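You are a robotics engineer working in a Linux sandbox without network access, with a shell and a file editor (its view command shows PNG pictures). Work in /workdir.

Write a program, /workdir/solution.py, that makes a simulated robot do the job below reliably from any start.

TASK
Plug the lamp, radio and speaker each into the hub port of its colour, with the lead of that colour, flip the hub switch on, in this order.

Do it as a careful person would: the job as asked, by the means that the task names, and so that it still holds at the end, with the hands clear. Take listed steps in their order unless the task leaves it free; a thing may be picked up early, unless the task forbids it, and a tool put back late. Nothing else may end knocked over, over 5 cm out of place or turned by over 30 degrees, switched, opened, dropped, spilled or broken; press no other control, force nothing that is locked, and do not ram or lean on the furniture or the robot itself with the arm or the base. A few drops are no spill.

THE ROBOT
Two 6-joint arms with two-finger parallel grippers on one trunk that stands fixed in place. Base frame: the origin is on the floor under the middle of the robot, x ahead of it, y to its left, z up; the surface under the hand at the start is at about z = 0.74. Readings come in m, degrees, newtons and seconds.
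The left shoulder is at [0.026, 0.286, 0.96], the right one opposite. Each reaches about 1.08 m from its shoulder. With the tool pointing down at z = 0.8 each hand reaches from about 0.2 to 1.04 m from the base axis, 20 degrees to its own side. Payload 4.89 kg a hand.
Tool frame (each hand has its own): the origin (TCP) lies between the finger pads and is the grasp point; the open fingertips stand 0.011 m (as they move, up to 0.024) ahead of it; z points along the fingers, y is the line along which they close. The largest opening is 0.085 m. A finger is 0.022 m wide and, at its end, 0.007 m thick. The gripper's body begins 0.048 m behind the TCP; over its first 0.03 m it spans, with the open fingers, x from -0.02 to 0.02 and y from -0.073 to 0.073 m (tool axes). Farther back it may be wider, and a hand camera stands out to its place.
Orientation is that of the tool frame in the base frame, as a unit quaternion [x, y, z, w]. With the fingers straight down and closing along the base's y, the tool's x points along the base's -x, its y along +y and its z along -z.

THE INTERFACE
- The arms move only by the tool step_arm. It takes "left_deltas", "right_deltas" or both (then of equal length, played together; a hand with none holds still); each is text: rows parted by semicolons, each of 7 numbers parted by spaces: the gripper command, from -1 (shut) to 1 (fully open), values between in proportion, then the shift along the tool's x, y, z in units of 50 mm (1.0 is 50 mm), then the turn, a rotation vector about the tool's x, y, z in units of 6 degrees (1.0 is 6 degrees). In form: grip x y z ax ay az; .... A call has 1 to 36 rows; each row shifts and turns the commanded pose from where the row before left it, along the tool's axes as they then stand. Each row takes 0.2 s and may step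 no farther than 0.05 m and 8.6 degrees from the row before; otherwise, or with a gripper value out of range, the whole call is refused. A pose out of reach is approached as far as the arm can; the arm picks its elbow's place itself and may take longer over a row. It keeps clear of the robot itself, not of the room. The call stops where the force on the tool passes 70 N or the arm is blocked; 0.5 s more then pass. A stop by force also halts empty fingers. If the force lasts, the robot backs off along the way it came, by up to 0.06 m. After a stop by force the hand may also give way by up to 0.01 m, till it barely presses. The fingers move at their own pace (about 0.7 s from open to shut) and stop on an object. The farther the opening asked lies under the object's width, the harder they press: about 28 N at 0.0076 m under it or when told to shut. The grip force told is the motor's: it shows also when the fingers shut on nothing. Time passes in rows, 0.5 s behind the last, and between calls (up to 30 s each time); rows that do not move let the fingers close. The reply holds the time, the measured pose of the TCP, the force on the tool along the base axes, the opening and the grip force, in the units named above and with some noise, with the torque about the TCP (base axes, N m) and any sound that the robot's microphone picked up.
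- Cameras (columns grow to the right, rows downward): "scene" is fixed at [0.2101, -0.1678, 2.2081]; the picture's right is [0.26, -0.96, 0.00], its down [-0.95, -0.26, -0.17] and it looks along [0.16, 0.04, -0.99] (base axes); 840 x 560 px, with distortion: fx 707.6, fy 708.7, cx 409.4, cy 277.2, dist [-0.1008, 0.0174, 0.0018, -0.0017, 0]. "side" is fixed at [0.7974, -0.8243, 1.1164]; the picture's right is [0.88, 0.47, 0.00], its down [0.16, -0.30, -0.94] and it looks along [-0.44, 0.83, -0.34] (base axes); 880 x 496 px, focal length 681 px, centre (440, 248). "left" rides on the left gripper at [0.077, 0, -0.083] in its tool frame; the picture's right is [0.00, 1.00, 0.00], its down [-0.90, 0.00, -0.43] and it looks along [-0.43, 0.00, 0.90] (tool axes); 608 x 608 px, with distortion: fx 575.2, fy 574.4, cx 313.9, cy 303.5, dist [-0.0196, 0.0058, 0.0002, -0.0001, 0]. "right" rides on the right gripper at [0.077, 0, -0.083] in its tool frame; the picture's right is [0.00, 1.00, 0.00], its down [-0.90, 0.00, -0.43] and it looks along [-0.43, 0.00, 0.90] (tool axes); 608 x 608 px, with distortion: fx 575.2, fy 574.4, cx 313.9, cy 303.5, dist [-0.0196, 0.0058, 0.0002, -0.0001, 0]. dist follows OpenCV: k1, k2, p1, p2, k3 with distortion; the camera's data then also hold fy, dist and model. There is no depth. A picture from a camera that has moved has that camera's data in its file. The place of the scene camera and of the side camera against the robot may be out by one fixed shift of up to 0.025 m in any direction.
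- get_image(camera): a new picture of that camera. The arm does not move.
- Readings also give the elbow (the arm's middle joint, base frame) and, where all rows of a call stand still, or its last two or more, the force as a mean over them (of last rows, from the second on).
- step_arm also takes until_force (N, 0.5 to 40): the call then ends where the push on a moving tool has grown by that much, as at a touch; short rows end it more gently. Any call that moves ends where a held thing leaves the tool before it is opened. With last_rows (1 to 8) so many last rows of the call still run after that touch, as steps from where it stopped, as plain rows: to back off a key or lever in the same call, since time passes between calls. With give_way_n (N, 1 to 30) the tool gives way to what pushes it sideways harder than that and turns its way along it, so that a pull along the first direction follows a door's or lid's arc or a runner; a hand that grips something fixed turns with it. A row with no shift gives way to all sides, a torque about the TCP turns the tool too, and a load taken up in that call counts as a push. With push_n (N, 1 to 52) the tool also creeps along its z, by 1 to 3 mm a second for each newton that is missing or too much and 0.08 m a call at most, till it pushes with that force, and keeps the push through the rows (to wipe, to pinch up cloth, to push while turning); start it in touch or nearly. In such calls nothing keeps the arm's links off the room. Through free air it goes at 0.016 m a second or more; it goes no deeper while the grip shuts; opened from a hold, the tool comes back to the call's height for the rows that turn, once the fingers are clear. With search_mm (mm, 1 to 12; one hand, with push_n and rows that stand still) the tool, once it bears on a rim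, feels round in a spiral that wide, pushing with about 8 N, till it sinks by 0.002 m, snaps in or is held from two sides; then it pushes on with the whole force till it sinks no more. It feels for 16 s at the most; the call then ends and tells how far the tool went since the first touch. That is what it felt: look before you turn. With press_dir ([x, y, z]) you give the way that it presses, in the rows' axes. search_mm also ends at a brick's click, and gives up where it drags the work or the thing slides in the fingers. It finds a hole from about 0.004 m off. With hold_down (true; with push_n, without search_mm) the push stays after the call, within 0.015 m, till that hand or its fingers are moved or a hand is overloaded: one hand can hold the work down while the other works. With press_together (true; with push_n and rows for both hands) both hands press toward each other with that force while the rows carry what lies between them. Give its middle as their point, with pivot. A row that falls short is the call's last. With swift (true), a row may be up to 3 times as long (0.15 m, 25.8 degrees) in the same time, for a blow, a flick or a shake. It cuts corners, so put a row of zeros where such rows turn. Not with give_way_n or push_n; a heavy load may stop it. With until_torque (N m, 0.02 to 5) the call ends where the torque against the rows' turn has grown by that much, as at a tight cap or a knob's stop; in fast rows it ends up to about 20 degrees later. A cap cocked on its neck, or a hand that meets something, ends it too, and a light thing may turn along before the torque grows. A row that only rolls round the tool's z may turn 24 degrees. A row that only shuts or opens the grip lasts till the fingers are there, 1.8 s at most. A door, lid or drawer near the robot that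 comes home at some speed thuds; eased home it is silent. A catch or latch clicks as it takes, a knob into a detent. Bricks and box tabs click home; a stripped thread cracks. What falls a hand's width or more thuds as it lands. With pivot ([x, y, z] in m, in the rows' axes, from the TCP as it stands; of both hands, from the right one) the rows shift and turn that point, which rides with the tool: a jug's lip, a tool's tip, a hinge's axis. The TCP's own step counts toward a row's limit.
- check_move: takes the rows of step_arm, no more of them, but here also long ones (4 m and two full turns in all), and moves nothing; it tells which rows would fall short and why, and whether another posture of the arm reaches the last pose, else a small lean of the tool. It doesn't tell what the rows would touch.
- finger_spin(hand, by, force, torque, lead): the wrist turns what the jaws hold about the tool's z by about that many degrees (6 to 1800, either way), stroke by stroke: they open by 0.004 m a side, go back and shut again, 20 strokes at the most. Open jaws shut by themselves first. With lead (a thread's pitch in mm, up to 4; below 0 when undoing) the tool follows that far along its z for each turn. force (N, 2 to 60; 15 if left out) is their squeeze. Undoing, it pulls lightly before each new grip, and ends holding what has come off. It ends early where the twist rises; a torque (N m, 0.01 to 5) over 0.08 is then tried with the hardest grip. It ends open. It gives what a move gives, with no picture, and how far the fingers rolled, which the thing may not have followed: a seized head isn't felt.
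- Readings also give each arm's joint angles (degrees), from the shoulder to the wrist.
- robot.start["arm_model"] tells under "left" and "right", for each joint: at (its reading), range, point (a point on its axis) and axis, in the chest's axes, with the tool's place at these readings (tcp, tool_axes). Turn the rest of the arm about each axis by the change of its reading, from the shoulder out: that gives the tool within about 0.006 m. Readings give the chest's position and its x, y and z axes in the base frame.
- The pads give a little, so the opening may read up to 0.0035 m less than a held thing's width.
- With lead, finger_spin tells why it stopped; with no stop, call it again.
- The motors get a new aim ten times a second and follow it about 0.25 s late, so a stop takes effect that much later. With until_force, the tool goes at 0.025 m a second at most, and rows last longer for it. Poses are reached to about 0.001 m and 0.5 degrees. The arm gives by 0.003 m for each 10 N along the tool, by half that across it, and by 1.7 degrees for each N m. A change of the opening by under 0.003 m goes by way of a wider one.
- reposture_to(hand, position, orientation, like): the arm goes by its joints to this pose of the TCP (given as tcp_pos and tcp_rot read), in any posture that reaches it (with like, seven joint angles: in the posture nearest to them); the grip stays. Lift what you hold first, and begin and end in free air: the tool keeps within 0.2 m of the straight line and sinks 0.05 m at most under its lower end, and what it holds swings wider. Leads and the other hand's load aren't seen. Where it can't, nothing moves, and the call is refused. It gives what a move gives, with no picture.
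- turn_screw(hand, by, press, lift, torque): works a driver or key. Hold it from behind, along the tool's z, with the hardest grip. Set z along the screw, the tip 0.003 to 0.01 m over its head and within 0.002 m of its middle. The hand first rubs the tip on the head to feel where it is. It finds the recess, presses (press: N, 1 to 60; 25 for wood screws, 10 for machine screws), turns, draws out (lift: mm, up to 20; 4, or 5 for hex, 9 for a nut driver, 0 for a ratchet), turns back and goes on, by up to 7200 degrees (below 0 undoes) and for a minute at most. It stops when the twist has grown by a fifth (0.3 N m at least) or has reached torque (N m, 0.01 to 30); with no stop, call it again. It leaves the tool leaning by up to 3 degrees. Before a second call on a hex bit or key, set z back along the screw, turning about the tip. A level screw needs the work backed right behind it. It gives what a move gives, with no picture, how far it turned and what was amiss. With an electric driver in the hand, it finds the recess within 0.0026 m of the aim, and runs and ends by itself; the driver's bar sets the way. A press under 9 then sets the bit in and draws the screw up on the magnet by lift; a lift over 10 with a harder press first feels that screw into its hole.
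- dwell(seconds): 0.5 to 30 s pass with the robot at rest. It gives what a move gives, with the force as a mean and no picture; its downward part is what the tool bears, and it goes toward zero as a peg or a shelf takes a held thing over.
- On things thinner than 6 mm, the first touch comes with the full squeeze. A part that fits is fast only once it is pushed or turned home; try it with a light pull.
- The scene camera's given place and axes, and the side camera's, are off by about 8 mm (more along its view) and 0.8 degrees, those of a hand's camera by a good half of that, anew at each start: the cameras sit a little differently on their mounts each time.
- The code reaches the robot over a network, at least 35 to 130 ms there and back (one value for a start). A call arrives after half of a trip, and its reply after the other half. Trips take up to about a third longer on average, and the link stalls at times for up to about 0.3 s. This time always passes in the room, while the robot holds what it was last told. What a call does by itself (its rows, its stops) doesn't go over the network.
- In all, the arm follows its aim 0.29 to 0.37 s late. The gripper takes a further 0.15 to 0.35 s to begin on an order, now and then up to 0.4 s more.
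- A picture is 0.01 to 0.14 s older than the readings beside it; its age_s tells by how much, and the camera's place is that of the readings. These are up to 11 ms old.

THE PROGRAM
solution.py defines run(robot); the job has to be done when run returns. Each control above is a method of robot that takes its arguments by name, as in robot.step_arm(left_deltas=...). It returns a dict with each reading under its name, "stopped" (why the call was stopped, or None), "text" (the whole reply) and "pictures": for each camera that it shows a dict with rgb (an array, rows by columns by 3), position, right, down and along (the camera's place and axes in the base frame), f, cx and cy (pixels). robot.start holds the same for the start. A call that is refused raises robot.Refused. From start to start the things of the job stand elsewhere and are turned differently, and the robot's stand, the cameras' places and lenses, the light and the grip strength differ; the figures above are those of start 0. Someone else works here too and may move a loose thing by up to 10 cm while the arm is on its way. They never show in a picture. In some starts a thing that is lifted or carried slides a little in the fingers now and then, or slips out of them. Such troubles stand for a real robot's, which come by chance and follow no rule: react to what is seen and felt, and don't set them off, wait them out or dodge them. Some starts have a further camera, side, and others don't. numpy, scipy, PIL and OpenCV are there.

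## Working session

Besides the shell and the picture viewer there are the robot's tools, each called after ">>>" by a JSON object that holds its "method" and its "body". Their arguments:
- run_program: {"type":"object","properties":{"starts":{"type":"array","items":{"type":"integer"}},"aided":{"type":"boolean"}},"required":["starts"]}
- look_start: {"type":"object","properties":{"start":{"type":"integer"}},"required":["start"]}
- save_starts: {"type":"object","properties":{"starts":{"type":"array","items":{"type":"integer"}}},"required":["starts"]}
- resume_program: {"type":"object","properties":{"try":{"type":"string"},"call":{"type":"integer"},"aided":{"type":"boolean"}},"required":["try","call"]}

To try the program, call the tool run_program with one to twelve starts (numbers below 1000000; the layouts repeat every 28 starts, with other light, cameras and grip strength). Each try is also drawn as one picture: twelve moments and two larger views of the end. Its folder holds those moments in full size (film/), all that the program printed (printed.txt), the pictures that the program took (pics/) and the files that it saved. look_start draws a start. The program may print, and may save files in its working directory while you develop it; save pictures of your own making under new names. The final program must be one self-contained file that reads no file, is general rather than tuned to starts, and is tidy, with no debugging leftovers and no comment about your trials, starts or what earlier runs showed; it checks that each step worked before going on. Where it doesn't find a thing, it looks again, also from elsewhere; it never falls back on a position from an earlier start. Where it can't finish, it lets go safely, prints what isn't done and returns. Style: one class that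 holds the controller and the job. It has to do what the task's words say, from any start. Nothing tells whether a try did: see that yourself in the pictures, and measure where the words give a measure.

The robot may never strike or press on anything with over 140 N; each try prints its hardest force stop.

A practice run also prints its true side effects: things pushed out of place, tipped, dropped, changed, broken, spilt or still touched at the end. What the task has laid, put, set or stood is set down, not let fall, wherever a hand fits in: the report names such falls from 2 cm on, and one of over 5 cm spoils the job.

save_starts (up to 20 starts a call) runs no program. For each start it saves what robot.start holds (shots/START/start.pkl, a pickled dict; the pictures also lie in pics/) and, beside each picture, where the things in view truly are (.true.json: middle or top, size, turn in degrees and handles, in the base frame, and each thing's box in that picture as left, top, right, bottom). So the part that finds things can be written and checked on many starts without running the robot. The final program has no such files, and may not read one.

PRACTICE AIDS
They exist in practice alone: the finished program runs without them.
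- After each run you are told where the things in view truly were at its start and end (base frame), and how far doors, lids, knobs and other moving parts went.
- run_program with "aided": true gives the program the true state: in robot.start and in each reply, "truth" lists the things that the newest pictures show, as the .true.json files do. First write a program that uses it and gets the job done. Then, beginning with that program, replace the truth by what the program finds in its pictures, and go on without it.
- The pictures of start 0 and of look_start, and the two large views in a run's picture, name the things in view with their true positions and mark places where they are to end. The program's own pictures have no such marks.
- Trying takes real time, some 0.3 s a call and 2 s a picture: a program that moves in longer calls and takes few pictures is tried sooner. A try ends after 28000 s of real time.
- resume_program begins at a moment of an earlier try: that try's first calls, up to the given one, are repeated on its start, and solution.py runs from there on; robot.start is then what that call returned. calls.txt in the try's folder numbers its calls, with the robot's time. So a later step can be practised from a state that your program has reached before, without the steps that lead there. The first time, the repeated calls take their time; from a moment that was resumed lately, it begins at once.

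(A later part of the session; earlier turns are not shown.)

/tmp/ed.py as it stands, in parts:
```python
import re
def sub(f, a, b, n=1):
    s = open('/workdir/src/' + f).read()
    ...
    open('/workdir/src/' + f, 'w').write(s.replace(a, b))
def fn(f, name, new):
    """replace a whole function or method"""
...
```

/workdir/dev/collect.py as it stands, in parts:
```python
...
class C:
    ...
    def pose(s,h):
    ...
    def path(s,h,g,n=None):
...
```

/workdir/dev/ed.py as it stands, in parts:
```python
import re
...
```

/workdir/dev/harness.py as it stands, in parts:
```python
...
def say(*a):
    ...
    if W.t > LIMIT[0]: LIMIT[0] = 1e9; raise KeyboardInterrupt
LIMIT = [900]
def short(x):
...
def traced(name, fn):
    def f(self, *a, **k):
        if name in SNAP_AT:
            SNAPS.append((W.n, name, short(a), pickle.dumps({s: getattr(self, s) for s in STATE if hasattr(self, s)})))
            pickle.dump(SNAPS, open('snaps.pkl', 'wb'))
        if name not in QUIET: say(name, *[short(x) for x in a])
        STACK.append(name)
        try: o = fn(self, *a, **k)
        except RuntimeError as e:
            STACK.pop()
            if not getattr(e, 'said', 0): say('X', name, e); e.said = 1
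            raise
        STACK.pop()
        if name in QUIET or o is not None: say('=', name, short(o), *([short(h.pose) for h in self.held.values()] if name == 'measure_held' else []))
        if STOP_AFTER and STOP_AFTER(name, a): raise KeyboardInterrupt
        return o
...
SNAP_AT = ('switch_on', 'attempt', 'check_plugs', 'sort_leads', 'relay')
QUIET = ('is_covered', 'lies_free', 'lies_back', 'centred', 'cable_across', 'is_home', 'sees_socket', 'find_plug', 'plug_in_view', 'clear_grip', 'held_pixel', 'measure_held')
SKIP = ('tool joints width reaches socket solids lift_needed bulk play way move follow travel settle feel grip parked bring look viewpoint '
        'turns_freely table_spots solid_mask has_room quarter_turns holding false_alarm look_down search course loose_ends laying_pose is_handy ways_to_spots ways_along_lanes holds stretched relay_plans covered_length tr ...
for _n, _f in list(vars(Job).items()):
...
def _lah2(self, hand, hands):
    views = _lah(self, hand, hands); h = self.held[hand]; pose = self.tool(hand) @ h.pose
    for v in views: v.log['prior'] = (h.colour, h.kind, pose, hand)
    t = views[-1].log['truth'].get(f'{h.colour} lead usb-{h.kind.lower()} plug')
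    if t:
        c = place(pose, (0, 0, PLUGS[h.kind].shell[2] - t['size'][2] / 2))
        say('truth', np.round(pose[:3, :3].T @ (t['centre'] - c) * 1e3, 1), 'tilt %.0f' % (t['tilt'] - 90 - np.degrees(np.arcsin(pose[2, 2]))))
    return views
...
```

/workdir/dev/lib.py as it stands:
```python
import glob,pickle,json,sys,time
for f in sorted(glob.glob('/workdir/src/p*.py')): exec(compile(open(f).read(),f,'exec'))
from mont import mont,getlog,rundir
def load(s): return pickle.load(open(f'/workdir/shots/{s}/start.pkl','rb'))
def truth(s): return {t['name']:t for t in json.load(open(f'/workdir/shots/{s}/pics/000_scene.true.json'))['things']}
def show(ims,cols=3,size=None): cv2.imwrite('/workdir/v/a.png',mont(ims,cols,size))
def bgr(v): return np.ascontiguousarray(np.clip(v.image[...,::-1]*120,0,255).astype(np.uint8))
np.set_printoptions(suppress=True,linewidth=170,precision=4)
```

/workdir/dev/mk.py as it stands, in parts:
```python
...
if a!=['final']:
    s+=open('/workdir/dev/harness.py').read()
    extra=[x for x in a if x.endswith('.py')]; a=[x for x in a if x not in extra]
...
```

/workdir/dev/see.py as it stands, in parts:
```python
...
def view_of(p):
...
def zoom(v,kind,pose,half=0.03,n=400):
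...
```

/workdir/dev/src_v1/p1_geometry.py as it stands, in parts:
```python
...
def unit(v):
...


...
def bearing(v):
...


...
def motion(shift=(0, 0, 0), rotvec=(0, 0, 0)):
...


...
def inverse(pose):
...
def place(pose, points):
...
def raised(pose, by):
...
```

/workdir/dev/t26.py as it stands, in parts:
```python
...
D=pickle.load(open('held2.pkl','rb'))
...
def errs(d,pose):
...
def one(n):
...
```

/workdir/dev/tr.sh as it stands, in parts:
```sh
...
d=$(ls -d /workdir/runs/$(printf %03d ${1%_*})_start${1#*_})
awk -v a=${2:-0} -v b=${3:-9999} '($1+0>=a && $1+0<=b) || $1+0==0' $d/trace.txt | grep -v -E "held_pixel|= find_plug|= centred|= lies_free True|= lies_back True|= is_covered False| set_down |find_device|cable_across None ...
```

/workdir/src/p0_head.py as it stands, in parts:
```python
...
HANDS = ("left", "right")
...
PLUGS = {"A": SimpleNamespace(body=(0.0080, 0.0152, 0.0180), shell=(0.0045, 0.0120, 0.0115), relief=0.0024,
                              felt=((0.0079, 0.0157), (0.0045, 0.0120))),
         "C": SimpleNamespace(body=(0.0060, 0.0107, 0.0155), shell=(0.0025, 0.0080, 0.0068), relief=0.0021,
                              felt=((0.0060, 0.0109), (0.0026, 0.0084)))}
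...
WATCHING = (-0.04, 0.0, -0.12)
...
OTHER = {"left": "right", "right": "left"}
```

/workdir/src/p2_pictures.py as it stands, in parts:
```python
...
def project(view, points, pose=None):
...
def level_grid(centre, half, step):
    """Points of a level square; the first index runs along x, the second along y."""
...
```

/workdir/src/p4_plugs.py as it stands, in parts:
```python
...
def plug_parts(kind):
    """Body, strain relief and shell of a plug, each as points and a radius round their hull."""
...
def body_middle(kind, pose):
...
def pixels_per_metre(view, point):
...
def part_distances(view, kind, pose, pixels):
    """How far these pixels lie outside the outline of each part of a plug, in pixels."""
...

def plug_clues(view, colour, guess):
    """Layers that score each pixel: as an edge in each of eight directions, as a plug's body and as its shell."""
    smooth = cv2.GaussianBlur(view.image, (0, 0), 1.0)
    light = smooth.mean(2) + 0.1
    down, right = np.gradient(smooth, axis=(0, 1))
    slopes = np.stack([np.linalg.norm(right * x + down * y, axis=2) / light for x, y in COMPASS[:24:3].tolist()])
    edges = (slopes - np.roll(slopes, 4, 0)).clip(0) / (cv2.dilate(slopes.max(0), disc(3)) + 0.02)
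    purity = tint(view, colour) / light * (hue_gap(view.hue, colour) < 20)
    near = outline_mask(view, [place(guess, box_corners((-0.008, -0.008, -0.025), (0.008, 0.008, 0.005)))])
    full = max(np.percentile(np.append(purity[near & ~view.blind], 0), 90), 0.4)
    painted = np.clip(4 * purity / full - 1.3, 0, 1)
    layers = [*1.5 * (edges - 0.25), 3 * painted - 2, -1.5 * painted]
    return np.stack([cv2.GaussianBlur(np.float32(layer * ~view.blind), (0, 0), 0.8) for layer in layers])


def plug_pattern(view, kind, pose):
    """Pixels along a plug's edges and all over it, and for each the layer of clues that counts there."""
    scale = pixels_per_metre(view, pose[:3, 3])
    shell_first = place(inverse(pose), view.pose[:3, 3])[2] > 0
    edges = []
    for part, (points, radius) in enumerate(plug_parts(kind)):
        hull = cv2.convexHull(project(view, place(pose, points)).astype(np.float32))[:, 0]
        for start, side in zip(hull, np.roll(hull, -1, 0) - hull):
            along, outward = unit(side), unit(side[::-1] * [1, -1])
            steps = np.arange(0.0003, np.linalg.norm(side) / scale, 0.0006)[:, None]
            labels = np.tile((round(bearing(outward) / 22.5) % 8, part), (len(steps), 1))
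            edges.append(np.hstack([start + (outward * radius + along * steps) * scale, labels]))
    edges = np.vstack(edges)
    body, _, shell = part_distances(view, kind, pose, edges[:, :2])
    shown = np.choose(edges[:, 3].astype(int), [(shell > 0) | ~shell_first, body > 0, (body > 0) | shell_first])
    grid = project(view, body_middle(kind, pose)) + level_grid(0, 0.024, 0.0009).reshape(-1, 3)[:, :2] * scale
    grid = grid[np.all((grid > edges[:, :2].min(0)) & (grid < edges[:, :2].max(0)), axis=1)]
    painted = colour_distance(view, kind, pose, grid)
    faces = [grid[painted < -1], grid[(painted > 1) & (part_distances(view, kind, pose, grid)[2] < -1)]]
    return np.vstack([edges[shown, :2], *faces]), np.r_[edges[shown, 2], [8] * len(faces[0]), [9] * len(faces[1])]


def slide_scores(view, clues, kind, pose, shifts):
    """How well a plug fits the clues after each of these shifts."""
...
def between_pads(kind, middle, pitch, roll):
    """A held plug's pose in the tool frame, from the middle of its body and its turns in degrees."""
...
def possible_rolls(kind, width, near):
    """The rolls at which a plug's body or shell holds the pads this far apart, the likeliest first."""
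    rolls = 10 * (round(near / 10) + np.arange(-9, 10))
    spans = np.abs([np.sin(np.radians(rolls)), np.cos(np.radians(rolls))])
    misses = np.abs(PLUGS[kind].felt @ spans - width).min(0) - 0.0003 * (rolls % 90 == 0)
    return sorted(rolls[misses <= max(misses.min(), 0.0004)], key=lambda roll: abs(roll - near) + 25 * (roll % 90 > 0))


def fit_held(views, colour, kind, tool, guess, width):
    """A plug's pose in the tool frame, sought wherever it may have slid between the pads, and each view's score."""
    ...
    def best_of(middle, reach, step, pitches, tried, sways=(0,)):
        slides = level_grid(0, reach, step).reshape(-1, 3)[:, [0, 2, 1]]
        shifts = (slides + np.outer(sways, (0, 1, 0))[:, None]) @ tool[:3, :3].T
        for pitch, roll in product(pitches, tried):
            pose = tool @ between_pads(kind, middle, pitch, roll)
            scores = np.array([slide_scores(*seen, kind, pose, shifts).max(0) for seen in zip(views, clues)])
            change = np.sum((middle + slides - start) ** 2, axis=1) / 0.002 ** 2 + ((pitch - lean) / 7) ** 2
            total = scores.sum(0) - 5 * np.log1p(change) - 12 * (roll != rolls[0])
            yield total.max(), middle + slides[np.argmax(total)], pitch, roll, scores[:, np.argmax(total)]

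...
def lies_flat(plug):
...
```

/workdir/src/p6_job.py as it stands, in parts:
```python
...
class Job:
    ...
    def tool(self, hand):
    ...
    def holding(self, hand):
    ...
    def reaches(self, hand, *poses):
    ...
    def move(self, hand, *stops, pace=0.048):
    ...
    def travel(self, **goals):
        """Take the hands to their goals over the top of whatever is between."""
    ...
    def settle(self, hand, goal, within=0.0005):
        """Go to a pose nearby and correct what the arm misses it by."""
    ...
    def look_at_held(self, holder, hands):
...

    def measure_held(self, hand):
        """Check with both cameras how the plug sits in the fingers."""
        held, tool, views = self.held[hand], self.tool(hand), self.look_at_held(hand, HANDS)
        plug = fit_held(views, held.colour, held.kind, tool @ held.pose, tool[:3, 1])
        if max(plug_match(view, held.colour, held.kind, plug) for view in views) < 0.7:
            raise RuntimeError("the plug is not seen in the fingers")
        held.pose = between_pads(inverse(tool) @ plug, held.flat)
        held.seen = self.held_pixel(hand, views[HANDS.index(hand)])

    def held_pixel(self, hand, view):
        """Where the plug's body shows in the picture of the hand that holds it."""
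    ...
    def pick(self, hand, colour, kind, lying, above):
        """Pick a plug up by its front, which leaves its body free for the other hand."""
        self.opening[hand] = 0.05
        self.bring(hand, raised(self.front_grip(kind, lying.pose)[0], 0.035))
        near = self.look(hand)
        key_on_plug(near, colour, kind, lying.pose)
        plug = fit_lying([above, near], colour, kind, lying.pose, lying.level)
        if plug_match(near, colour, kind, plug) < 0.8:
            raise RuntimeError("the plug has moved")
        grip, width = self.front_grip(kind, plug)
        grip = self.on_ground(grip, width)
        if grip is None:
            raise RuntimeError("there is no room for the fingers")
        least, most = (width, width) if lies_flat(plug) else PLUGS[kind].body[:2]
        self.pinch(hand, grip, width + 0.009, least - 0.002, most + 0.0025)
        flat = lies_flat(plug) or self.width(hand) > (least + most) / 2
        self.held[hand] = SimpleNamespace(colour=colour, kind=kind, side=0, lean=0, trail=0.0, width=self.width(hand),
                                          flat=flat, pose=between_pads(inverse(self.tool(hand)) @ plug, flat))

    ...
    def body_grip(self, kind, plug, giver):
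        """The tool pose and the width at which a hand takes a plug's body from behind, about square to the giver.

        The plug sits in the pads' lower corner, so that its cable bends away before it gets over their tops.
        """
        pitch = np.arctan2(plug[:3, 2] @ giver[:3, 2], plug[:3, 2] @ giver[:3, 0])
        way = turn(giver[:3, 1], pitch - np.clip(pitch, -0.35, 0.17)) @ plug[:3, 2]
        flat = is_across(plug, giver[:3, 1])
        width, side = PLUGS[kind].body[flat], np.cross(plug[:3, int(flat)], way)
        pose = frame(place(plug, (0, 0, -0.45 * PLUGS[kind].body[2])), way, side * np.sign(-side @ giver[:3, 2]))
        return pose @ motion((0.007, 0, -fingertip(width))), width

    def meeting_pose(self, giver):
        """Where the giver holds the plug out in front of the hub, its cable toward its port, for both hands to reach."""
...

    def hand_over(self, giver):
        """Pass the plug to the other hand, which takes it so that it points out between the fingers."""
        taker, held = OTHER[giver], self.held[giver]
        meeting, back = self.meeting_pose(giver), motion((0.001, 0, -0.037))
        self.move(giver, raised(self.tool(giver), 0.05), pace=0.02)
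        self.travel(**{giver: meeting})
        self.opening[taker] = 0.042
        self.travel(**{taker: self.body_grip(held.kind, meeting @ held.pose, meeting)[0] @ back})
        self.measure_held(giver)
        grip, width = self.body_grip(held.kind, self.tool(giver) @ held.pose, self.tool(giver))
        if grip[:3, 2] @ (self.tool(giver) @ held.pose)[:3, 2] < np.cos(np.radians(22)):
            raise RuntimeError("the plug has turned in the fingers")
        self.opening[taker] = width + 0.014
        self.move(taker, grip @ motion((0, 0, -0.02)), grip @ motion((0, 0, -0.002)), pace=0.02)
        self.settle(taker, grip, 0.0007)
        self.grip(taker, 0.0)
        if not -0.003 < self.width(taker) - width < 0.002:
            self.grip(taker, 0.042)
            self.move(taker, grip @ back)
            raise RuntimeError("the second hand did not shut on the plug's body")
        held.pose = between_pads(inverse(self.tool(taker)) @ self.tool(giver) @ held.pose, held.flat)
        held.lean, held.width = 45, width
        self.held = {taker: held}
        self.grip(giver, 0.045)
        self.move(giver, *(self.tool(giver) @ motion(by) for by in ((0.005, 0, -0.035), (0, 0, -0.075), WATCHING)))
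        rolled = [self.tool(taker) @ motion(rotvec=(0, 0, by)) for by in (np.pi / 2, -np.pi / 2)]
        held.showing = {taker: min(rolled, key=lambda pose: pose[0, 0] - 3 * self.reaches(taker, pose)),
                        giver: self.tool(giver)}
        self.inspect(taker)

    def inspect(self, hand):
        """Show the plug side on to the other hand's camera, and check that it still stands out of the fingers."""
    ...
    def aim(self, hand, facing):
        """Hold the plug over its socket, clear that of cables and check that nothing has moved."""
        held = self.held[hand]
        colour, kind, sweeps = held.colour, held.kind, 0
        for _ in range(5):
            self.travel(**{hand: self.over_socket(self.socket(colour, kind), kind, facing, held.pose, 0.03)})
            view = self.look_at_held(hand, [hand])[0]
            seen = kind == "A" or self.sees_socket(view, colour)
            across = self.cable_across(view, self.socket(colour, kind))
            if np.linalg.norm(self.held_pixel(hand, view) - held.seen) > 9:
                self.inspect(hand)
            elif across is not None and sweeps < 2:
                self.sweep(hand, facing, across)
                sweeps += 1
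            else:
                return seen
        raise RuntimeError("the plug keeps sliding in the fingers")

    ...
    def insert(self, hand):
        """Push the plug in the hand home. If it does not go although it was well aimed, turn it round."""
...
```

View /workdir/v/a.png

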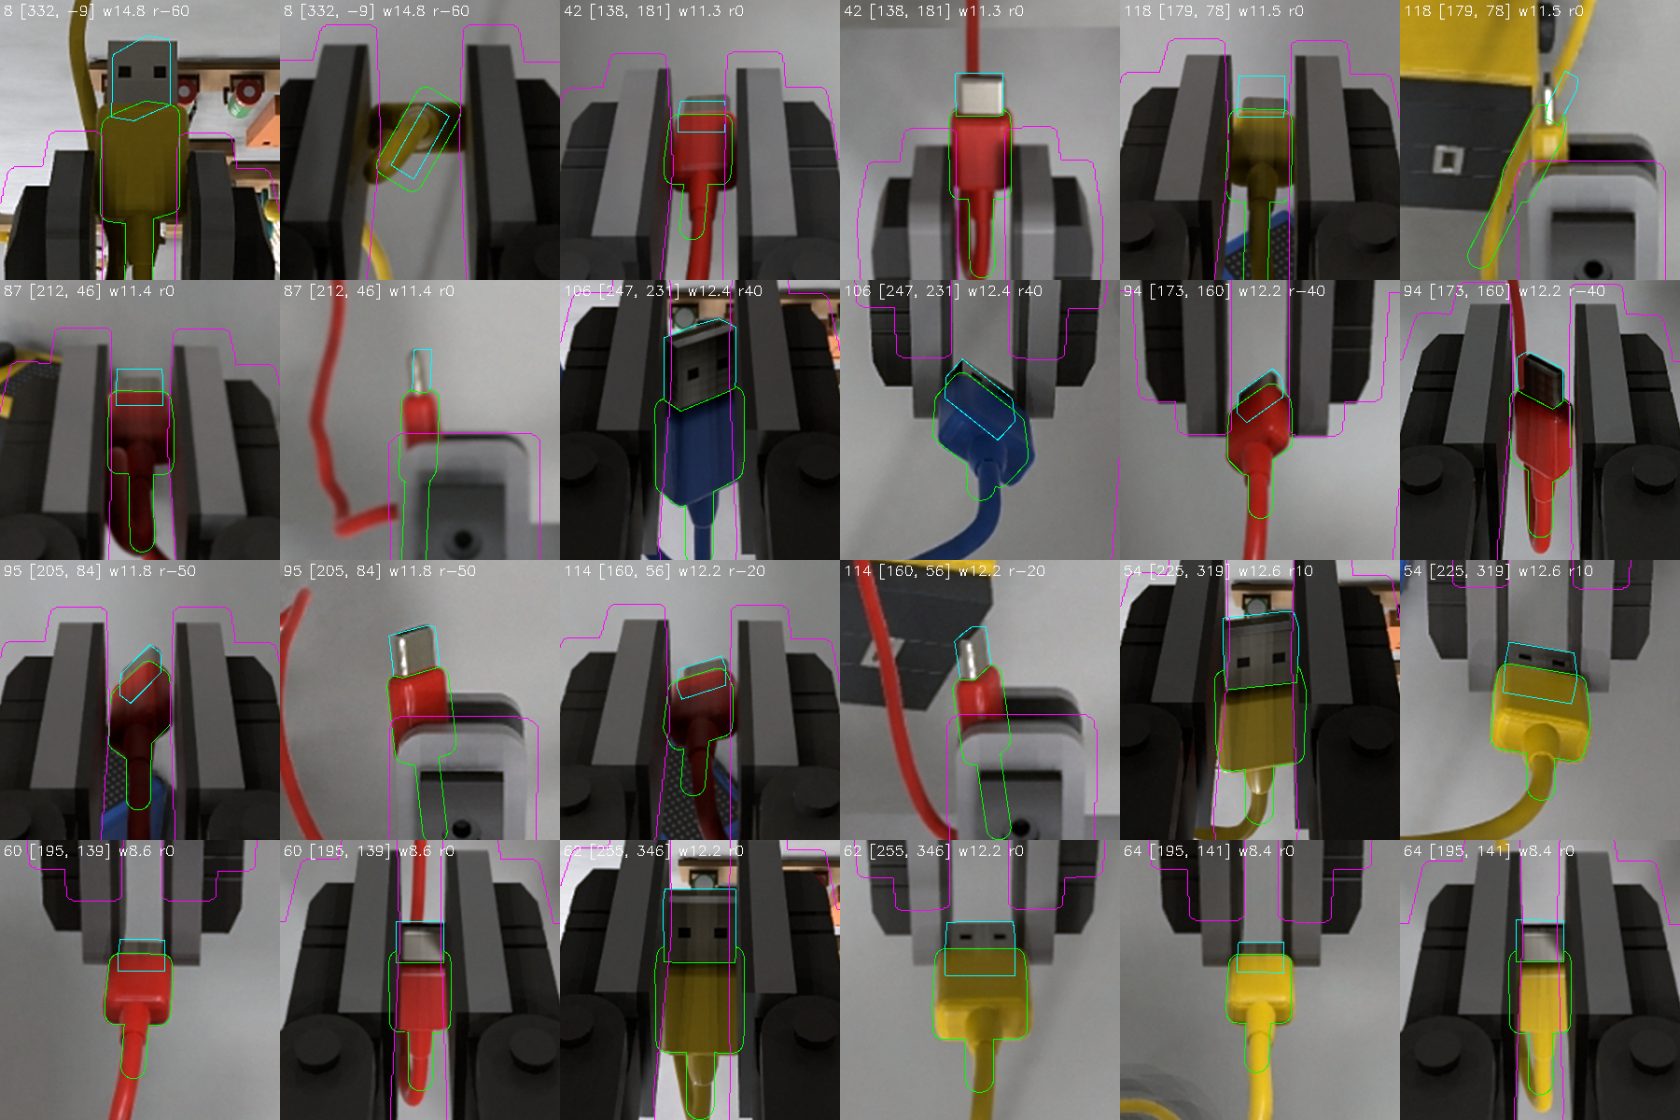

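```bash
cd /workdir && cat > /tmp/e.py <<'E'
import sys; sys.path.insert(0,'dev')
from ed import *
fn('p4_plugs.py','plug_pattern','''def plug_pattern(view, kind, pose):
    """Pixels along the edges of a plug's body and shell and all over them, each with the layer of clues for it."""
    scale = pixels_per_metre(view, pose[:3, 3])
    shell_first = place(inverse(pose), view.pose[:3, 3])[2] > 0
    edges = []
    for is_shell, (points, radius) in enumerate(plug_parts(kind)[::2]):
        hull = cv2.convexHull(project(view, place(pose, points)).astype(np.float32))[:, 0]
        spacing = PAR['ss'] if is_shell else 0.0006
        for start, side in zip(hull, np.roll(hull, -1, 0) - hull):
            along, outward = unit(side), unit(side[::-1] * [1, -1])
            steps = np.arange(spacing / 2, np.linalg.norm(side) / scale, spacing)[:, None]
            labels = np.tile((round(bearing(outward) / 22.5) % 8, is_shell), (len(steps), 1))
            edges.append(np.hstack([start + (outward * radius + along * steps) * scale, labels]))
    edges = np.vstack(edges)
    body, relief, shell = part_distances(view, kind, pose, edges[:, :2])
    shown = np.where(edges[:, 3], (body > 0) | shell_first, (relief > 0) & ((shell > 0) | ~shell_first))
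    grid = project(view, body_middle(kind, pose)) + level_grid(0, 0.024, 0.0009).reshape(-1, 3)[:, :2] * scale
    grid = grid[np.all((grid > edges[:, :2].min(0)) & (grid < edges[:, :2].max(0)), axis=1)]
    body, _, shell = part_distances(view, kind, pose, grid)
    body = np.maximum(body, -shell) if shell_first else body
    faces = [grid[body < -1], grid[(body > 1) & (shell < -1)]]
    return np.vstack([edges[shown, :2], *faces]), np.r_[edges[shown, 2], [8] * len(faces[0]), [9] * len(faces[1])]
''')
sub('p4_plugs.py',"layers = [*1.5 * (edges - 0.25), 3 * painted - 2, -1.5 * painted]","layers = [*1.5 * (edges - PAR['base']), (PAR['hit'] + PAR['miss']) * painted - PAR['miss'], -PAR['sh'] * painted]")
sub('p4_plugs.py',"5 * np.log1p(change)","PAR['prior'] * np.log1p(change)")
sub('p4_plugs.py',"def plug_clues(","PAR = dict(ss=0.0006, base=0.25, hit=1.0, miss=2.0, sh=1.5, prior=5.0)\ndef plug_clues(")
sub('p4_plugs.py','''    misses = np.abs(PLUGS[kind].felt @ spans - width).min(0) - 0.0003 * (rolls % 90 == 0)''','''    misses = np.abs(PLUGS[kind].felt @ spans - width).min(0) - 0.0008 * (rolls % 90 == 0)''')
E
python3 /tmp/e.py && cd dev && cat > t28.py <<'E'
from t26 import *
import t26, lib
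from multiprocessing import Pool
idx=[n for n in range(len(D)) if n not in (77,78,79) and (D[n]['run'][:2]=='27' or n%3==0 or n in (8,10,42,45,49))]
def job(a):
    PAR.update(a[0]); r=one(a[1]); return r[0],r[1],r[4],r[5]
base=dict(PAR)
for spec in sys.argv[1:]:
    par=dict(base,**eval('dict(%s)'%spec))
    with Pool(2) as p: R=p.map(job,[(par,n) for n in idx])
    E=np.abs([errs(D[n],r[0]) for n,r in zip(idx,R)]); z=np.nanmax(np.c_[E/[1.5,1.5,2.2,5,5],np.zeros(len(E))],1)
    chk=np.array([np.hypot(*r[3][1][:2]) for r in R if r[3]])
    print(spec,'mean',np.nanmean(np.minimum(E,[3,3,3,10,10]),0).round(2),'bad',[(n,round(float(v),1)) for n,v in zip(idx,z) if v>1.2],'chk>1.5:',(chk>1.5).sum(),'/',len(chk),flush=True)
E
OMP_NUM_THREADS=1 timeout 570 python3 t28.py hit=1 hit=0.3 hit=0.3,ss=0.0004 hit=0,ss=0.0004,base=0.35 hit=0.3,ss=0.0004,base=0.4,prior=8 2>&1 | grep -v Warn
```

```text
hit=1 mean [0.43 0.27 0.51 1.02 1.44] bad [(97, 1.4)] chk>1.5: 8 / 46
hit=0.3 mean [0.46 0.27 0.54 1.21 1.7 ] bad [(10, 2.0), (80, 1.5), (97, 1.2), (106, 1.4)] chk>1.5: 9 / 46
hit=0.3,ss=0.0004 mean [0.48 0.27 0.55 1.12 1.47] bad [(60, 1.3), (64, 1.4), (80, 1.5), (97, 1.2), (106, 1.4)] chk>1.5: 10 / 46
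hit=0,ss=0.0004,base=0.35 mean [0.5  0.27 0.59 1.27 1.78] bad [(10, 2.0), (36, 1.3), (60, 1.3), (64, 1.4), (97, 1.2), (106, 1.4)] chk>1.5: 16 / 46
hit=0.3,ss=0.0004,base=0.4,prior=8 mean [0.46 0.27 0.57 1.13 1.43] bad [(60, 1.3), (64, 1.4), (80, 1.5), (97, 1.2), (106, 1.4)] chk>1.5: 8 / 46
```

```bash
cd /workdir && cat > /tmp/e.py <<'E'
import sys; sys.path.insert(0,'dev')
from ed import *
sub('p4_plugs.py',"layers = [*1.5 * (edges - PAR['base']), (PAR['hit'] + PAR['miss']) * painted - PAR['miss'], -PAR['sh'] * painted]","layers = [*1.5 * (edges - 0.25), 3 * painted - 2, -1.5 * painted]")
sub('p4_plugs.py',"PAR['prior'] * np.log1p(change)","5 * np.log1p(change)")
sub('p4_plugs.py',"PAR = dict(ss=0.0006, base=0.25, hit=1.0, miss=2.0, sh=1.5, prior=5.0)\n","")
sub('p4_plugs.py',"        spacing = PAR['ss'] if is_shell else 0.0006\n","")
sub('p4_plugs.py',"np.arange(spacing / 2, np.linalg.norm(side) / scale, spacing)","np.arange(0.0003, np.linalg.norm(side) / scale, 0.0006)")
E
python3 /tmp/e.py && cd dev && cat > t29.py <<'E'
from t26 import *
from multiprocessing import Pool
def job(n):
    d=D[n]; vs=[view_of(p) for p in d['pics']]; k=d['kind']; w=d['width']; T=d['tool']; c=d['colour']
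    inh,sc=fit_held(vs,c,k,T,inverse(T)@d['prior'],w)
    v0,v1,T1=vs[HANDS.index(d['hand'])],view_of(d['aim']['pic']),d['aim']['tool']
    sh=np.outer(np.arange(-30,31)*0.0002,unit(np.array([0.68,0,0.73])))
    o=[]
    for v,t in ((v0,T),(v1,T1)):
        s=slide_scores(v,plug_clues(v,c,t@inh),k,t@inh,sh@t[:3,:3].T); o.append((np.argmax(s)-30)*0.2); o.append(s.max())
    a,_=fit_held([v0],c,k,T,inh,w); b,_=fit_held([v1],c,k,T1,inh,w)
    px=[(project(v1,place(T1@b,p))-project(v0,place(T@a,p)))[1]/4.6 for p in ((0,0,PLUGS[k].shell[2]),(0,0,0),(0,0,-PLUGS[k].body[2]))]
    tr=np.full(3,np.nan)
    if d['truth'] and d['aim']['truth']: tr=(place(inverse(T1),np.array(d['aim']['truth']['centre']))-place(inverse(T),np.array(d['truth']['centre'])))*1e3
    return n,d['run'],k,w,o,px,tr,errs(d,T@inh)[4]
with Pool(2) as p: R=p.map(job,[n for n,d in enumerate(D) if d['aim'] and n not in (77,78,79)])
for n,r,k,w,o,px,tr,e in R:
    if abs(o[2]-o[0])>0.5 or np.abs(px).max()>0.8 or np.nanmax(np.abs(np.r_[tr,0]))>1.3: print(n,r,k,'%.1f'%(w*1e3),'1d %.1f %.1f (%d %d)'%(o[0],o[2],o[1],o[3]),'px',np.round(px,1),'true',tr.round(1),'tilt %.0f'%e)
print(len(R))
E
OMP_NUM_THREADS=1 python3 t29.py 2>&1 | grep -v Warn
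```

```text
8 22_13 A 14.8 1d 0.0 -0.2 (119 130) px [-16.1 -10.2   1. ] true [-0.8  0.5  0.3] tilt 2
9 22_13 A 15.3 1d 0.0 -0.2 (124 137) px [-7.4 -1.2 10.9] true [ 0.2  0.3 -0.5] tilt 3
10 22_13 A 15.8 1d 0.0 0.2 (146 171) px [-13.8  -8.4   1.9] true [-0.7 -0.9  0.3] tilt 0
12 22_13 A 7.6 1d 0.0 0.0 (176 106) px [ 1.4  0.4 -1.3] true [ 0.1 -0.5  0.2] tilt -5
26 22_3 A 15.8 1d -0.2 1.8 (316 310) px [-1.8 -1.8 -1.6] true [0.7 0.2 1.9] tilt 2
35 22_3 A 15.7 1d -0.2 1.0 (320 321) px [-0.5 -0.7 -1.1] true [-0.1  0.1  1.9] tilt 1
37 22_3 C 10.9 1d 0.0 1.0 (158 152) px [-0.9 -0.7 -0.4] true [1.6 0.1 0.6] tilt 4
84 27_30 C 6.0 1d 0.0 2.6 (65 21) px [ 3.1 -0.5 -9.9] true [ 1.1 -0.4  2.4] tilt -4
91 27_30 C 10.8 1d -0.2 0.6 (179 181) px [-0.9 -0.7 -0.1] true [ 0.5 -0.5  1.1] tilt 3
98 27_41 C 5.7 1d -2.8 0.0 (37 49) px [ 1.1  0.3 -1.9] true [-0.2 -0.3  0.5] tilt 2
100 27_41 A 15.7 1d 0.0 0.0 (306 308) px [-0.9 -0.5  0.2] true [ 0.3 -0.6 -0.3] tilt -2
108 27_41 A 7.9 1d -0.2 -0.4 (148 154) px [-1.  -0.6  0.1] true [-0.2 -0.2  0.9] tilt 2
109 27_41 A 7.9 1d -0.4 2.6 (144 127) px [-3.1 -2.7 -2. ] true [-0.4  0.5  1.2] tilt 4
110 27_41 A 7.6 1d -0.4 2.8 (141 121) px [-2.9 -2.9 -2.9] true [-0.5 -0.6 -0.1] tilt 2
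118 27_82 C 11.5 1d -0.2 0.2 (161 133) px [-1.7 -1.3 -0.2] true [-0.3  0.4 -0.7] tilt -0
62
```

```bash
cd /workdir/dev && cat > t29.py <<'E'
from t26 import *
from multiprocessing import Pool
def job(n):
    d=D[n]; vs=[view_of(p) for p in d['pics']]; k=d['kind']; w=d['width']; T=d['tool']; c=d['colour']
    inh,sc=fit_held(vs,c,k,T,inverse(T)@d['prior'],w)
    v1,T1=view_of(d['aim']['pic']),d['aim']['tool']
    sl=np.arange(-40,41)*0.2; s=slide_scores(v1,plug_clues(v1,c,T1@inh),k,T1@inh,np.outer(sl/1e3,v1.pose[:3,1]))
    im=zoom(v1,k,T1@inh,0.024,300); cv2.putText(im,'%d'%n,(3,16),0,0.5,(255,255,255),1)
    return n,d['run'],k,w,sl[np.argmax(s)],s.max(),s[np.abs(sl)<1.1].max(),sc[HANDS.index(d['hand'])],im
with Pool(2) as p: R=p.map(job,[n for n,d in enumerate(D) if d['aim'] and n not in (77,78,79)])
ims=[]
for n,r,k,w,o,a,b,s0,im in R:
    if a>b or a<0.75*s0: print(n,r,k,'%.1f'%(w*1e3),'shift %.1f best %d near %d before %d'%(o,a,b,s0)); ims+=[im]
show(ims,6,280)
E
OMP_NUM_THREADS=1 python3 t29.py 2>&1 | grep -v Warn
```

```text
3 22_13 C 5.8 shift 0.0 best 22 near 22 before 78
4 22_13 C 5.8 shift 0.0 best 20 near 20 before 78
12 22_13 A 7.6 shift 0.0 best 106 near 106 before 176
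26 22_3 A 15.8 shift -1.8 best 310 near 234 before 325
81 27_30 C 6.0 shift 0.2 best 41 near 41 before 63
82 27_30 C 6.0 shift 0.4 best 34 near 34 before 48
83 27_30 C 6.0 shift 0.0 best 14 near 14 before 40
84 27_30 C 6.0 shift -2.6 best 21 near 6 before 65
96 27_41 C 6.0 shift 0.0 best 14 near 14 before 52
109 27_41 A 7.9 shift -2.6 best 127 near 114 before 146
110 27_41 A 7.6 shift -2.8 best 121 near 112 before 148
```

View /workdir/v/a.png

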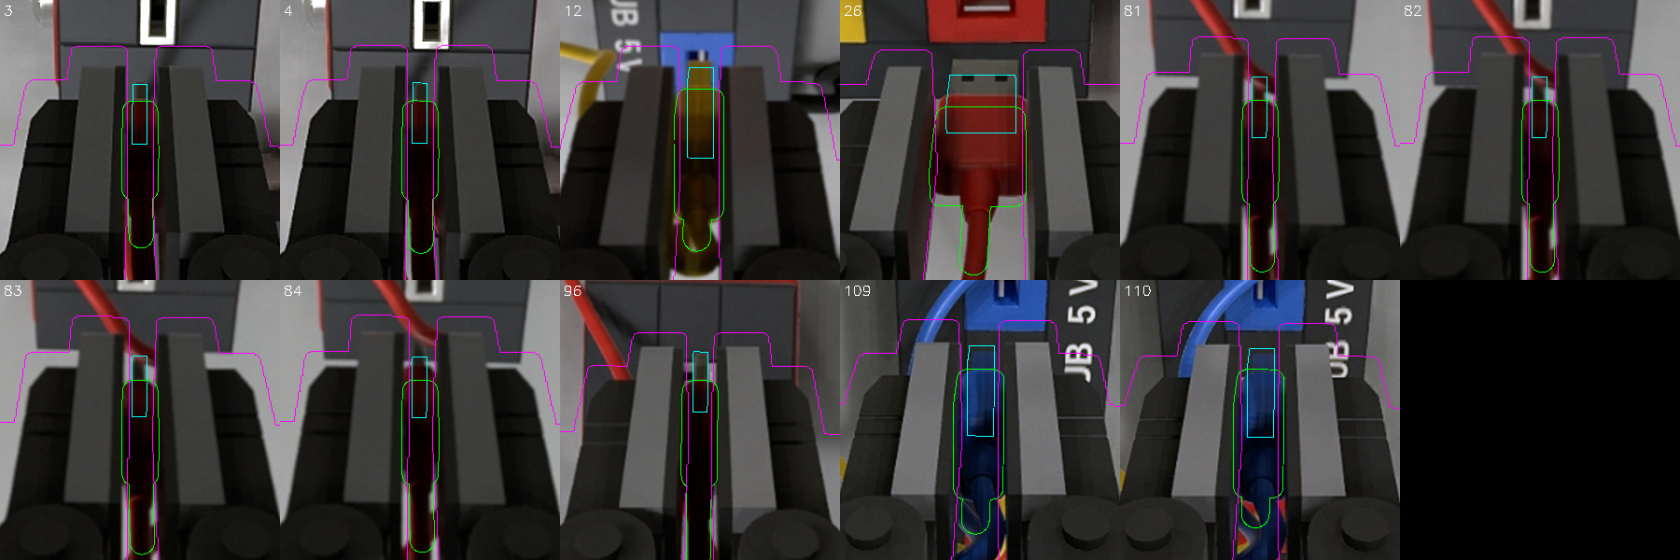

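```bash
cd /workdir && cat > /tmp/e.py <<'E'
import sys; sys.path.insert(0,'dev')
from ed import *
J='p6_job.py'
fn(J,'measure_held','''    def measure_held(self, hand):
        """Check with both cameras how the plug sits in the fingers."""
        held, views = self.held[hand], self.look_at_held(hand, HANDS)
        pose, scores = fit_held(views, held.colour, held.kind, self.tool(hand), held.pose, self.width(hand))
        if min(scores) < -20 or sum(scores) < 50 or not self.holding(hand):
            raise RuntimeError("the plug is not seen in the fingers")
        held.pose, held.width = pose, self.width(hand)
''')
fn(J,'held_pixel','''    def has_slid(self, hand, view):
        """Whether the hand's own picture shows the plug up or down from where it was measured."""
        held, slides = self.held[hand], np.arange(-0.008, 0.008, 0.0002)
        plug = self.tool(hand) @ held.pose
        clues = plug_clues(view, held.colour, plug)
        scores = slide_scores(view, clues, held.kind, plug, np.outer(slides, view.pose[:3, 1]))
        return scores.max() > scores[np.abs(slides) < 0.0011].max() + 20 or self.width(hand) < held.width - 0.002
''')
sub(J,'if np.linalg.norm(self.held_pixel(hand, view) - held.seen) > 9:','if self.has_slid(hand, view):')
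sub(J,'''        flat = lies_flat(plug) or self.width(hand) > (least + most) / 2
        self.held[hand] = SimpleNamespace(colour=colour, kind=kind, side=0, lean=0, trail=0.0, width=self.width(hand),
                                          flat=flat, pose=between_pads(inverse(self.tool(hand)) @ plug, flat))''','''        self.held[hand] = SimpleNamespace(colour=colour, kind=kind, side=0, lean=0, trail=0.0, width=self.width(hand),
                                          pose=inverse(self.tool(hand)) @ plug)''')
sub(J,'width, side = PLUGS[kind].body[flat],','width, side = PLUGS[kind].felt[0][flat],')
fn(J,'hand_over','''    def take_over(self, taker):
        """Shut a hand on the body of the plug that the other one holds out; if it sits askew, try again."""
        giver, back = OTHER[taker], motion((0.001, 0, -0.037))
        held = self.held[giver]
        self.opening[taker] = 0.042
        self.travel(**{taker: self.body_grip(held.kind, self.tool(giver) @ held.pose, self.tool(giver))[0] @ back})
        for _ in range(3):
            self.measure_held(giver)
            grip, width = self.body_grip(held.kind, self.tool(giver) @ held.pose, self.tool(giver))
            if grip[:3, 2] @ (self.tool(giver) @ held.pose)[:3, 2] < np.cos(np.radians(22)):
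                raise RuntimeError("the plug has turned in the fingers")
            self.opening[taker] = width + 0.014
            self.move(taker, grip @ motion((0, 0, -0.02)), grip @ motion((0, 0, -0.002)), pace=0.02)
            self.settle(taker, grip, 0.0007)
            self.grip(taker, 0.0)
            if -0.002 < self.width(taker) - width < 0.001:
                return
            self.grip(taker, 0.042)
            self.move(taker, grip @ back)
        raise RuntimeError("the second hand did not shut on the plug's body")

    def hand_over(self, giver):
        """Pass the plug to the other hand, which takes it so that it points out between the fingers."""
        taker, held, meeting = OTHER[giver], self.held[giver], self.meeting_pose(giver)
        self.move(giver, raised(self.tool(giver), 0.05), pace=0.02)
        self.travel(**{giver: meeting})
        self.take_over(taker)
        held.pose = inverse(self.tool(taker)) @ self.tool(giver) @ held.pose
        held.lean, held.width = 45, self.width(taker)
        self.held = {taker: held}
        self.grip(giver, 0.045)
        self.move(giver, *(self.tool(giver) @ motion(by) for by in ((0.005, 0, -0.035), (0, 0, -0.075), WATCHING)))
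        rolled = [self.tool(taker) @ motion(rotvec=(0, 0, by)) for by in (np.pi / 2, -np.pi / 2)]
        held.showing = {taker: min(rolled, key=lambda pose: pose[0, 0] - 3 * self.reaches(taker, pose)),
                        giver: self.tool(giver)}
        self.inspect(taker)
''')
s=open('dev/harness.py').read()
s=s.replace("'clear_grip', 'held_pixel', 'measure_held')","'clear_grip', 'has_slid', 'measure_held')").replace("let_go inspect pinch","let_go inspect take_over pinch").replace("LIMIT = [900]","LIMIT = [1100]")
s+='''
_fh = fit_held
def fit_held(views, colour, kind, tool, guess, width):
    o = _fh(views, colour, kind, tool, guess, width); pose = tool @ o[0]
    for v, sc in zip(views, o[1]): v.log['fits'].append((colour, kind, pose, sc))
    t = views[-1].log['truth'].get(f'{colour} lead usb-{kind.lower()} plug') or views[0].log['truth'].get(f'{colour} lead usb-{kind.lower()} plug')
    e = t and np.round(tool[:3, :3].T @ (t['centre'] - place(pose, (0, 0, PLUGS[kind].shell[2] - t['size'][2] / 2))) * 1e3, 1)
    say('fit', np.round(o[0][::2, 3][:2] * 1e3, 1), 'p%.0f r%.0f' % tuple(np.degrees([np.arctan2(o[0][0, 2], o[0][2, 2]), np.arctan2(*o[0][1, :2])])), o[1].round(), 'err', e)
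    return o
'''
s=s.replace("    if t:\n        c = place(pose","    if t and len(hands) == 1:\n        c = place(pose")
open('dev/harness.py','w').write(s)
E
python3 /tmp/e.py && sed -i 's/held_pixel|/has_slid False|/' dev/tr.sh && python3 dev/mk.py && python3 dev/lint.py; grep -n "\.flat\|\.seen\|between_pads\|key_on_plug\|mean_match" src/*.py; X='piv|plug_in_view|lies_free|lies_back| lay |pick|sort_le|truth|shut' dev/tr.sh 27_29 20 500 | cut -c1-120; X='piv|plug_in_view|lies_free|lies_back| lay |pick|sort_le|truth|shut' dev/tr.sh 27_82 20 500 | cut -c1-120
```

```text
unused []
lines 1899 long [529, 949, 987, 1032, 1105, 1146, 1227, 1432, 1460, 1518, 1552, 1891]
src/p4_plugs.py:59:def key_on_plug(view, colour, kind, pose):
src/p4_plugs.py:122:def mean_match(views, colour, kind, pose):
src/p4_plugs.py:131:        match, free = max((match, free), (mean_match(views, colour, kind, fit), fit), key=lambda pair: pair[0])
src/p4_plugs.py:136:    return flat if mean_match(views, colour, kind, flat) > match - 0.025 else free
src/p4_plugs.py:186:def between_pads(kind, middle, pitch, roll):
src/p4_plugs.py:211:            pose = tool @ between_pads(kind, middle, pitch, roll)
src/p4_plugs.py:223:    return between_pads(kind, middle, pitch, roll), scores
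src/p6_job.py:487:        key_on_plug(near, colour, kind, lying.pose)
src/p6_job.py:876:        key_on_plug(view, colour, kind, seat)
 29 54.4 p13 relay blue
 49 110.1 p16 relay yellow
 68 163.1 p19 attempt red A
 82 185.7 p23 = held_pixel [299.3, 493.018]
 87 192.2 p23 unsettled right [ 0.7 -0.1 0.8] 0.3 [-0. -0. -0.]
 93 200.0 p25 = held_pixel [319.41, 447.87]
 94 207.4 p25 aim right -1
 96 209.6 p26 = held_pixel [319.866, 448.679]
101 217.6 p26 ! 3 20 sank heard: snap [-0.0001, 0.0001, -0.0091] [0.0, 0.0, -0.0]
104 222.5 p26 attempt red C
121 246.1 p31 = held_pixel [318.075, 492.57]
131 259.5 p33 = held_pixel [298.131, 438.217]
132 263.9 p33 aim left 1
134 266.2 p34 = held_pixel [298.127, 438.511]
138 270.7 p34 unsettled left [ 0.1 -0.5 -0.3] 0.2 [-0. -0. 0.]
139 274.4 p34 ! 3 20 sank heard: snap [-0.0007, 0.0001, -0.0053] [2.0, -0.0, 1.0]
148 287.0 p37 attempt yellow A
162 308.4 p41 = held_pixel [299.958, 504.645]
167 314.6 p41 unsettled right [0.1 1.1 1. ] 0.3 [1. 0. 1.]
173 323.0 p43 = held_pixel [319.051, 443.388]
174 331.7 p43 aim right -1
176 333.6 p44 = held_pixel [318.957, 443.075]
180 341.6 p44 ! 3 20 sank heard: snap [-0.0004, 0.0001, -0.0064] [-1.0, 0.0, 2.0]
183 346.4 p44 attempt yellow C
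198 368.2 p49 = held_pixel [320.695, 493.617]
203 375.3 p49 unsettled left [-0.2 -0.5 -0.7] 0.5 [0. 0. 2.]
209 383.5 p51 = held_pixel [298.152, 435.23]
210 388.1 p51 aim left 1
212 393.1 p52 = held_pixel [299.259, 424.758]
216 402.4 p54 = held_pixel [298.137, 435.087]
219 416.0 p55 = held_pixel [298.794, 436.987]
223 420.5 p55 unsettled left [0.4 0.2 0.9] 0.5 [ 1. -0. -0.]
224 424.4 p55 ! 3 20 sank heard: snap [0.0003, 0.0008, -0.0059] [-0.0, -1.0, 1.0]
233 440.1 p58 attempt blue A
242 452.9 p60 unsettled left [-0.3 0.4 -0.7] 0.5 [ 1. 0. -1.]
249 463.0 p62 = held_pixel [298.746, 506.051]
259 477.1 p64 = held_pixel [319.226, 441.318]
260 485.3 p64 aim right -1
262 487.5 p65 = held_pixel [318.981, 441.438]
266 491.9 p65 unsettled right [-0.4 0.2 ] 0.4 [-0. -1. 0.]
267 495.8 p65 ! 3 20 sank heard: snap [0.0001, -0.0003, -0.0065] [-1.0, 0.0, 1.0]
270 500.6 p65 attempt blue C
288 531.4 p70 = held_pixel [301.045, 490.963]
293 537.4 p70 unsettled right [ 0.2 0.8 -0.5] 0.5 [ 0. -0. -0.]
299 545.6 p72 = held_pixel [319.82, 439.733]
300 549.9 p72 aim right -1
302 552.9 p73 = sees_socket False
302 552.9 p73 = held_pixel [319.245, 439.592]
302 552.9 p73 aim right 1
304 558.7 p74 = cable_across [-0.987, 0.161, -0.0]
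304 558.7 p74 = held_pixel [319.859, 440.039]
304 558.7 p74 sweep right 1 [-0.987, 0.161, -0.0]
307 564.5 p75 = cable_across [-0.957, 0.292, -0.0]
307 564.5 p75 = held_pixel [319.7, 440.864]
307 564.5 p75 sweep right 1 [-0.957, 0.292, -0.0]
310 570.2 p76 = sees_socket False
310 570.2 p76 = cable_across [-0.971, 0.239, -0.0]
310 570.2 p76 = held_pixel [319.751, 439.377]
310 570.2 p76 aim right -1
312 576.1 p77 = held_pixel [319.195, 438.455]
316 580.6 p77 unsettled right [-0.5 -0.3 -0.8] 0.2 [1. 0. 1.]
317 588.2 p77 ! 3 20 sank heard: snap [-0.0003, 0.0007, -0.0048] [-1.0, -0.0, 2.0]
321 593.5 p78 check_plugs
323 597.1 p79 slot 0.95
323 597.1 p79 slot 0.97
323 597.1 p79 slot 0.97
326 604.5 p80 slot 1.05
326 604.5 p80 switch_on
330 613.0 p80 ! 3 touch heard: click [1.0, 0.0, -0.0]
333 616.0 p81 recover
334 619.4 p81 real 1178 s
 35 56.5 p16 = sees_socket False
 35 56.5 p16 tip_up [[0.641, -0.041,] [-0.999, -0.038, 0.0] [-0.038, 0.999, 0.0] [0.0429 0.0577]] [0.641, -0.041, 0.765]
 41 74.7 p16 ! 4 touch [0.0, -1.0, -1.0]
 52 95.2 p20 relay blue
 59 110.8 p21 unsettled left [0.4 0.7 0.2] 0.5 [-0. 0. -0.]
 72 141.1 p23 relay yellow
 79 154.3 p24 unsettled left [0.6 0.7 0.1] 0.1 [ 0. -1. 0.]
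 92 185.0 p26 attempt red A
106 208.1 p30 = held_pixel [297.841, 459.796]
114 219.1 p32 = held_pixel [303.101, 413.04]
115 226.6 p32 aim right -1
117 228.6 p33 = held_pixel [303.828, 412.577]
121 232.5 p33 unsettled right [0.5 0.4 1.5] 0.2 [ 0. 0. -0.]
122 236.2 p33 ! 3 20 sank heard: snap [-0.0004, 0.0004, -0.0066] [1.0, -0.0, 1.0]
125 240.7 p33 attempt red C
142 264.2 p38 = held_pixel [305.044, 464.906]
150 274.7 p40 = held_pixel [296.814, 402.206]
151 278.5 p40 aim left -1
153 283.3 p41 = held_pixel [296.671, 401.971]
157 290.4 p41 ! 3 20 sank heard: snap [0.0005, -0.0002, -0.0052] [-1.0, 0.0, 1.0]
166 305.4 p44 attempt yellow A
180 327.4 p48 = held_pixel [298.515, 467.03]
191 341.9 p50 = held_pixel [303.366, 414.149]
192 349.5 p50 aim right -1
194 351.4 p51 = cable_across [0.637, 0.771, -0.0]
194 351.4 p51 = held_pixel [303.624, 414.09]
194 351.4 p51 sweep right -1 [0.637, 0.771, -0.0]
197 356.6 p52 = held_pixel [303.536, 414.036]
201 363.7 p52 ! 3 20 sank heard: snap [-0.0005, 0.0002, -0.0066] [-1.0, 0.0, 1.0]
204 368.5 p52 attempt yellow C
214 382.0 p55 ! 4 touch [0.0, 0.0, 2.0]
220 390.6 p57 = held_pixel [304.13, 467.625]
228 401.9 p59 = held_pixel [296.303, 408.037]
229 409.9 p59 aim left 1
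231 412.0 p60 = cable_across [0.373, -0.928, 0.0]
231 412.0 p60 = held_pixel [298.292, 401.953]
231 412.0 p60 sweep left 1 [0.373, -0.928, 0.0]
234 417.8 p61 = cable_across [-0.26, 0.966, -0.0]
234 417.8 p61 = held_pixel [297.353, 407.273]
234 417.8 p61 sweep left 1 [-0.26, 0.966, -0.0]
237 423.3 p62 = cable_across [-0.265, 0.964, -0.0]
237 423.3 p62 = held_pixel [296.926, 407.772]
241 427.2 p62 unsettled left [-0.4 0.3 0.4] 0.6 [-1. -1. 0.]
242 431.3 p62 ! 3 20 sank heard: snap [-0.0004, 0.0007, -0.0049] [-1.0, -1.0, 2.0]
251 443.3 p65 attempt blue A
267 465.7 p69 = held_pixel [297.886, 465.279]
275 476.8 p71 = held_pixel [303.512, 413.723]
276 481.0 p71 aim right -1
278 483.3 p72 = held_pixel [303.46, 414.164]
282 489.7 p72 ! 3 20 sank heard: snap [-0.0001, 0.0, -0.0076] [1.0, -0.0, -0.0]
285 494.3 p72 attempt blue C
301 516.8 p77 = held_pixel [305.081, 464.589]
309 527.1 p79 = held_pixel [296.927, 407.111]
310 531.1 p79 aim left 1
312 533.2 p80 = held_pixel [297.432, 407.175]
317 541.1 p80 ! 3 20 sank heard: snap [-0.0006, 0.0, -0.0054] [-0.0, -0.0, 2.0]
321 545.7 p81 check_plugs
323 547.8 p82 slot 1.10
323 547.8 p82 slot 1.12
323 547.8 p82 slot 0.89
326 554.1 p83 slot 1.08
326 554.1 p83 switch_on
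331 564.5 p83 ! 3 touch heard: click [0.0, -0.0, 2.0]
334 567.4 p84 recover
335 570.8 p84 real 1102 s
```

```bash
cd /workdir && python3 dev/see.py 27_82:15:20,25,26,35,43,53,59,82 4 400
```

```text
(no output)
```

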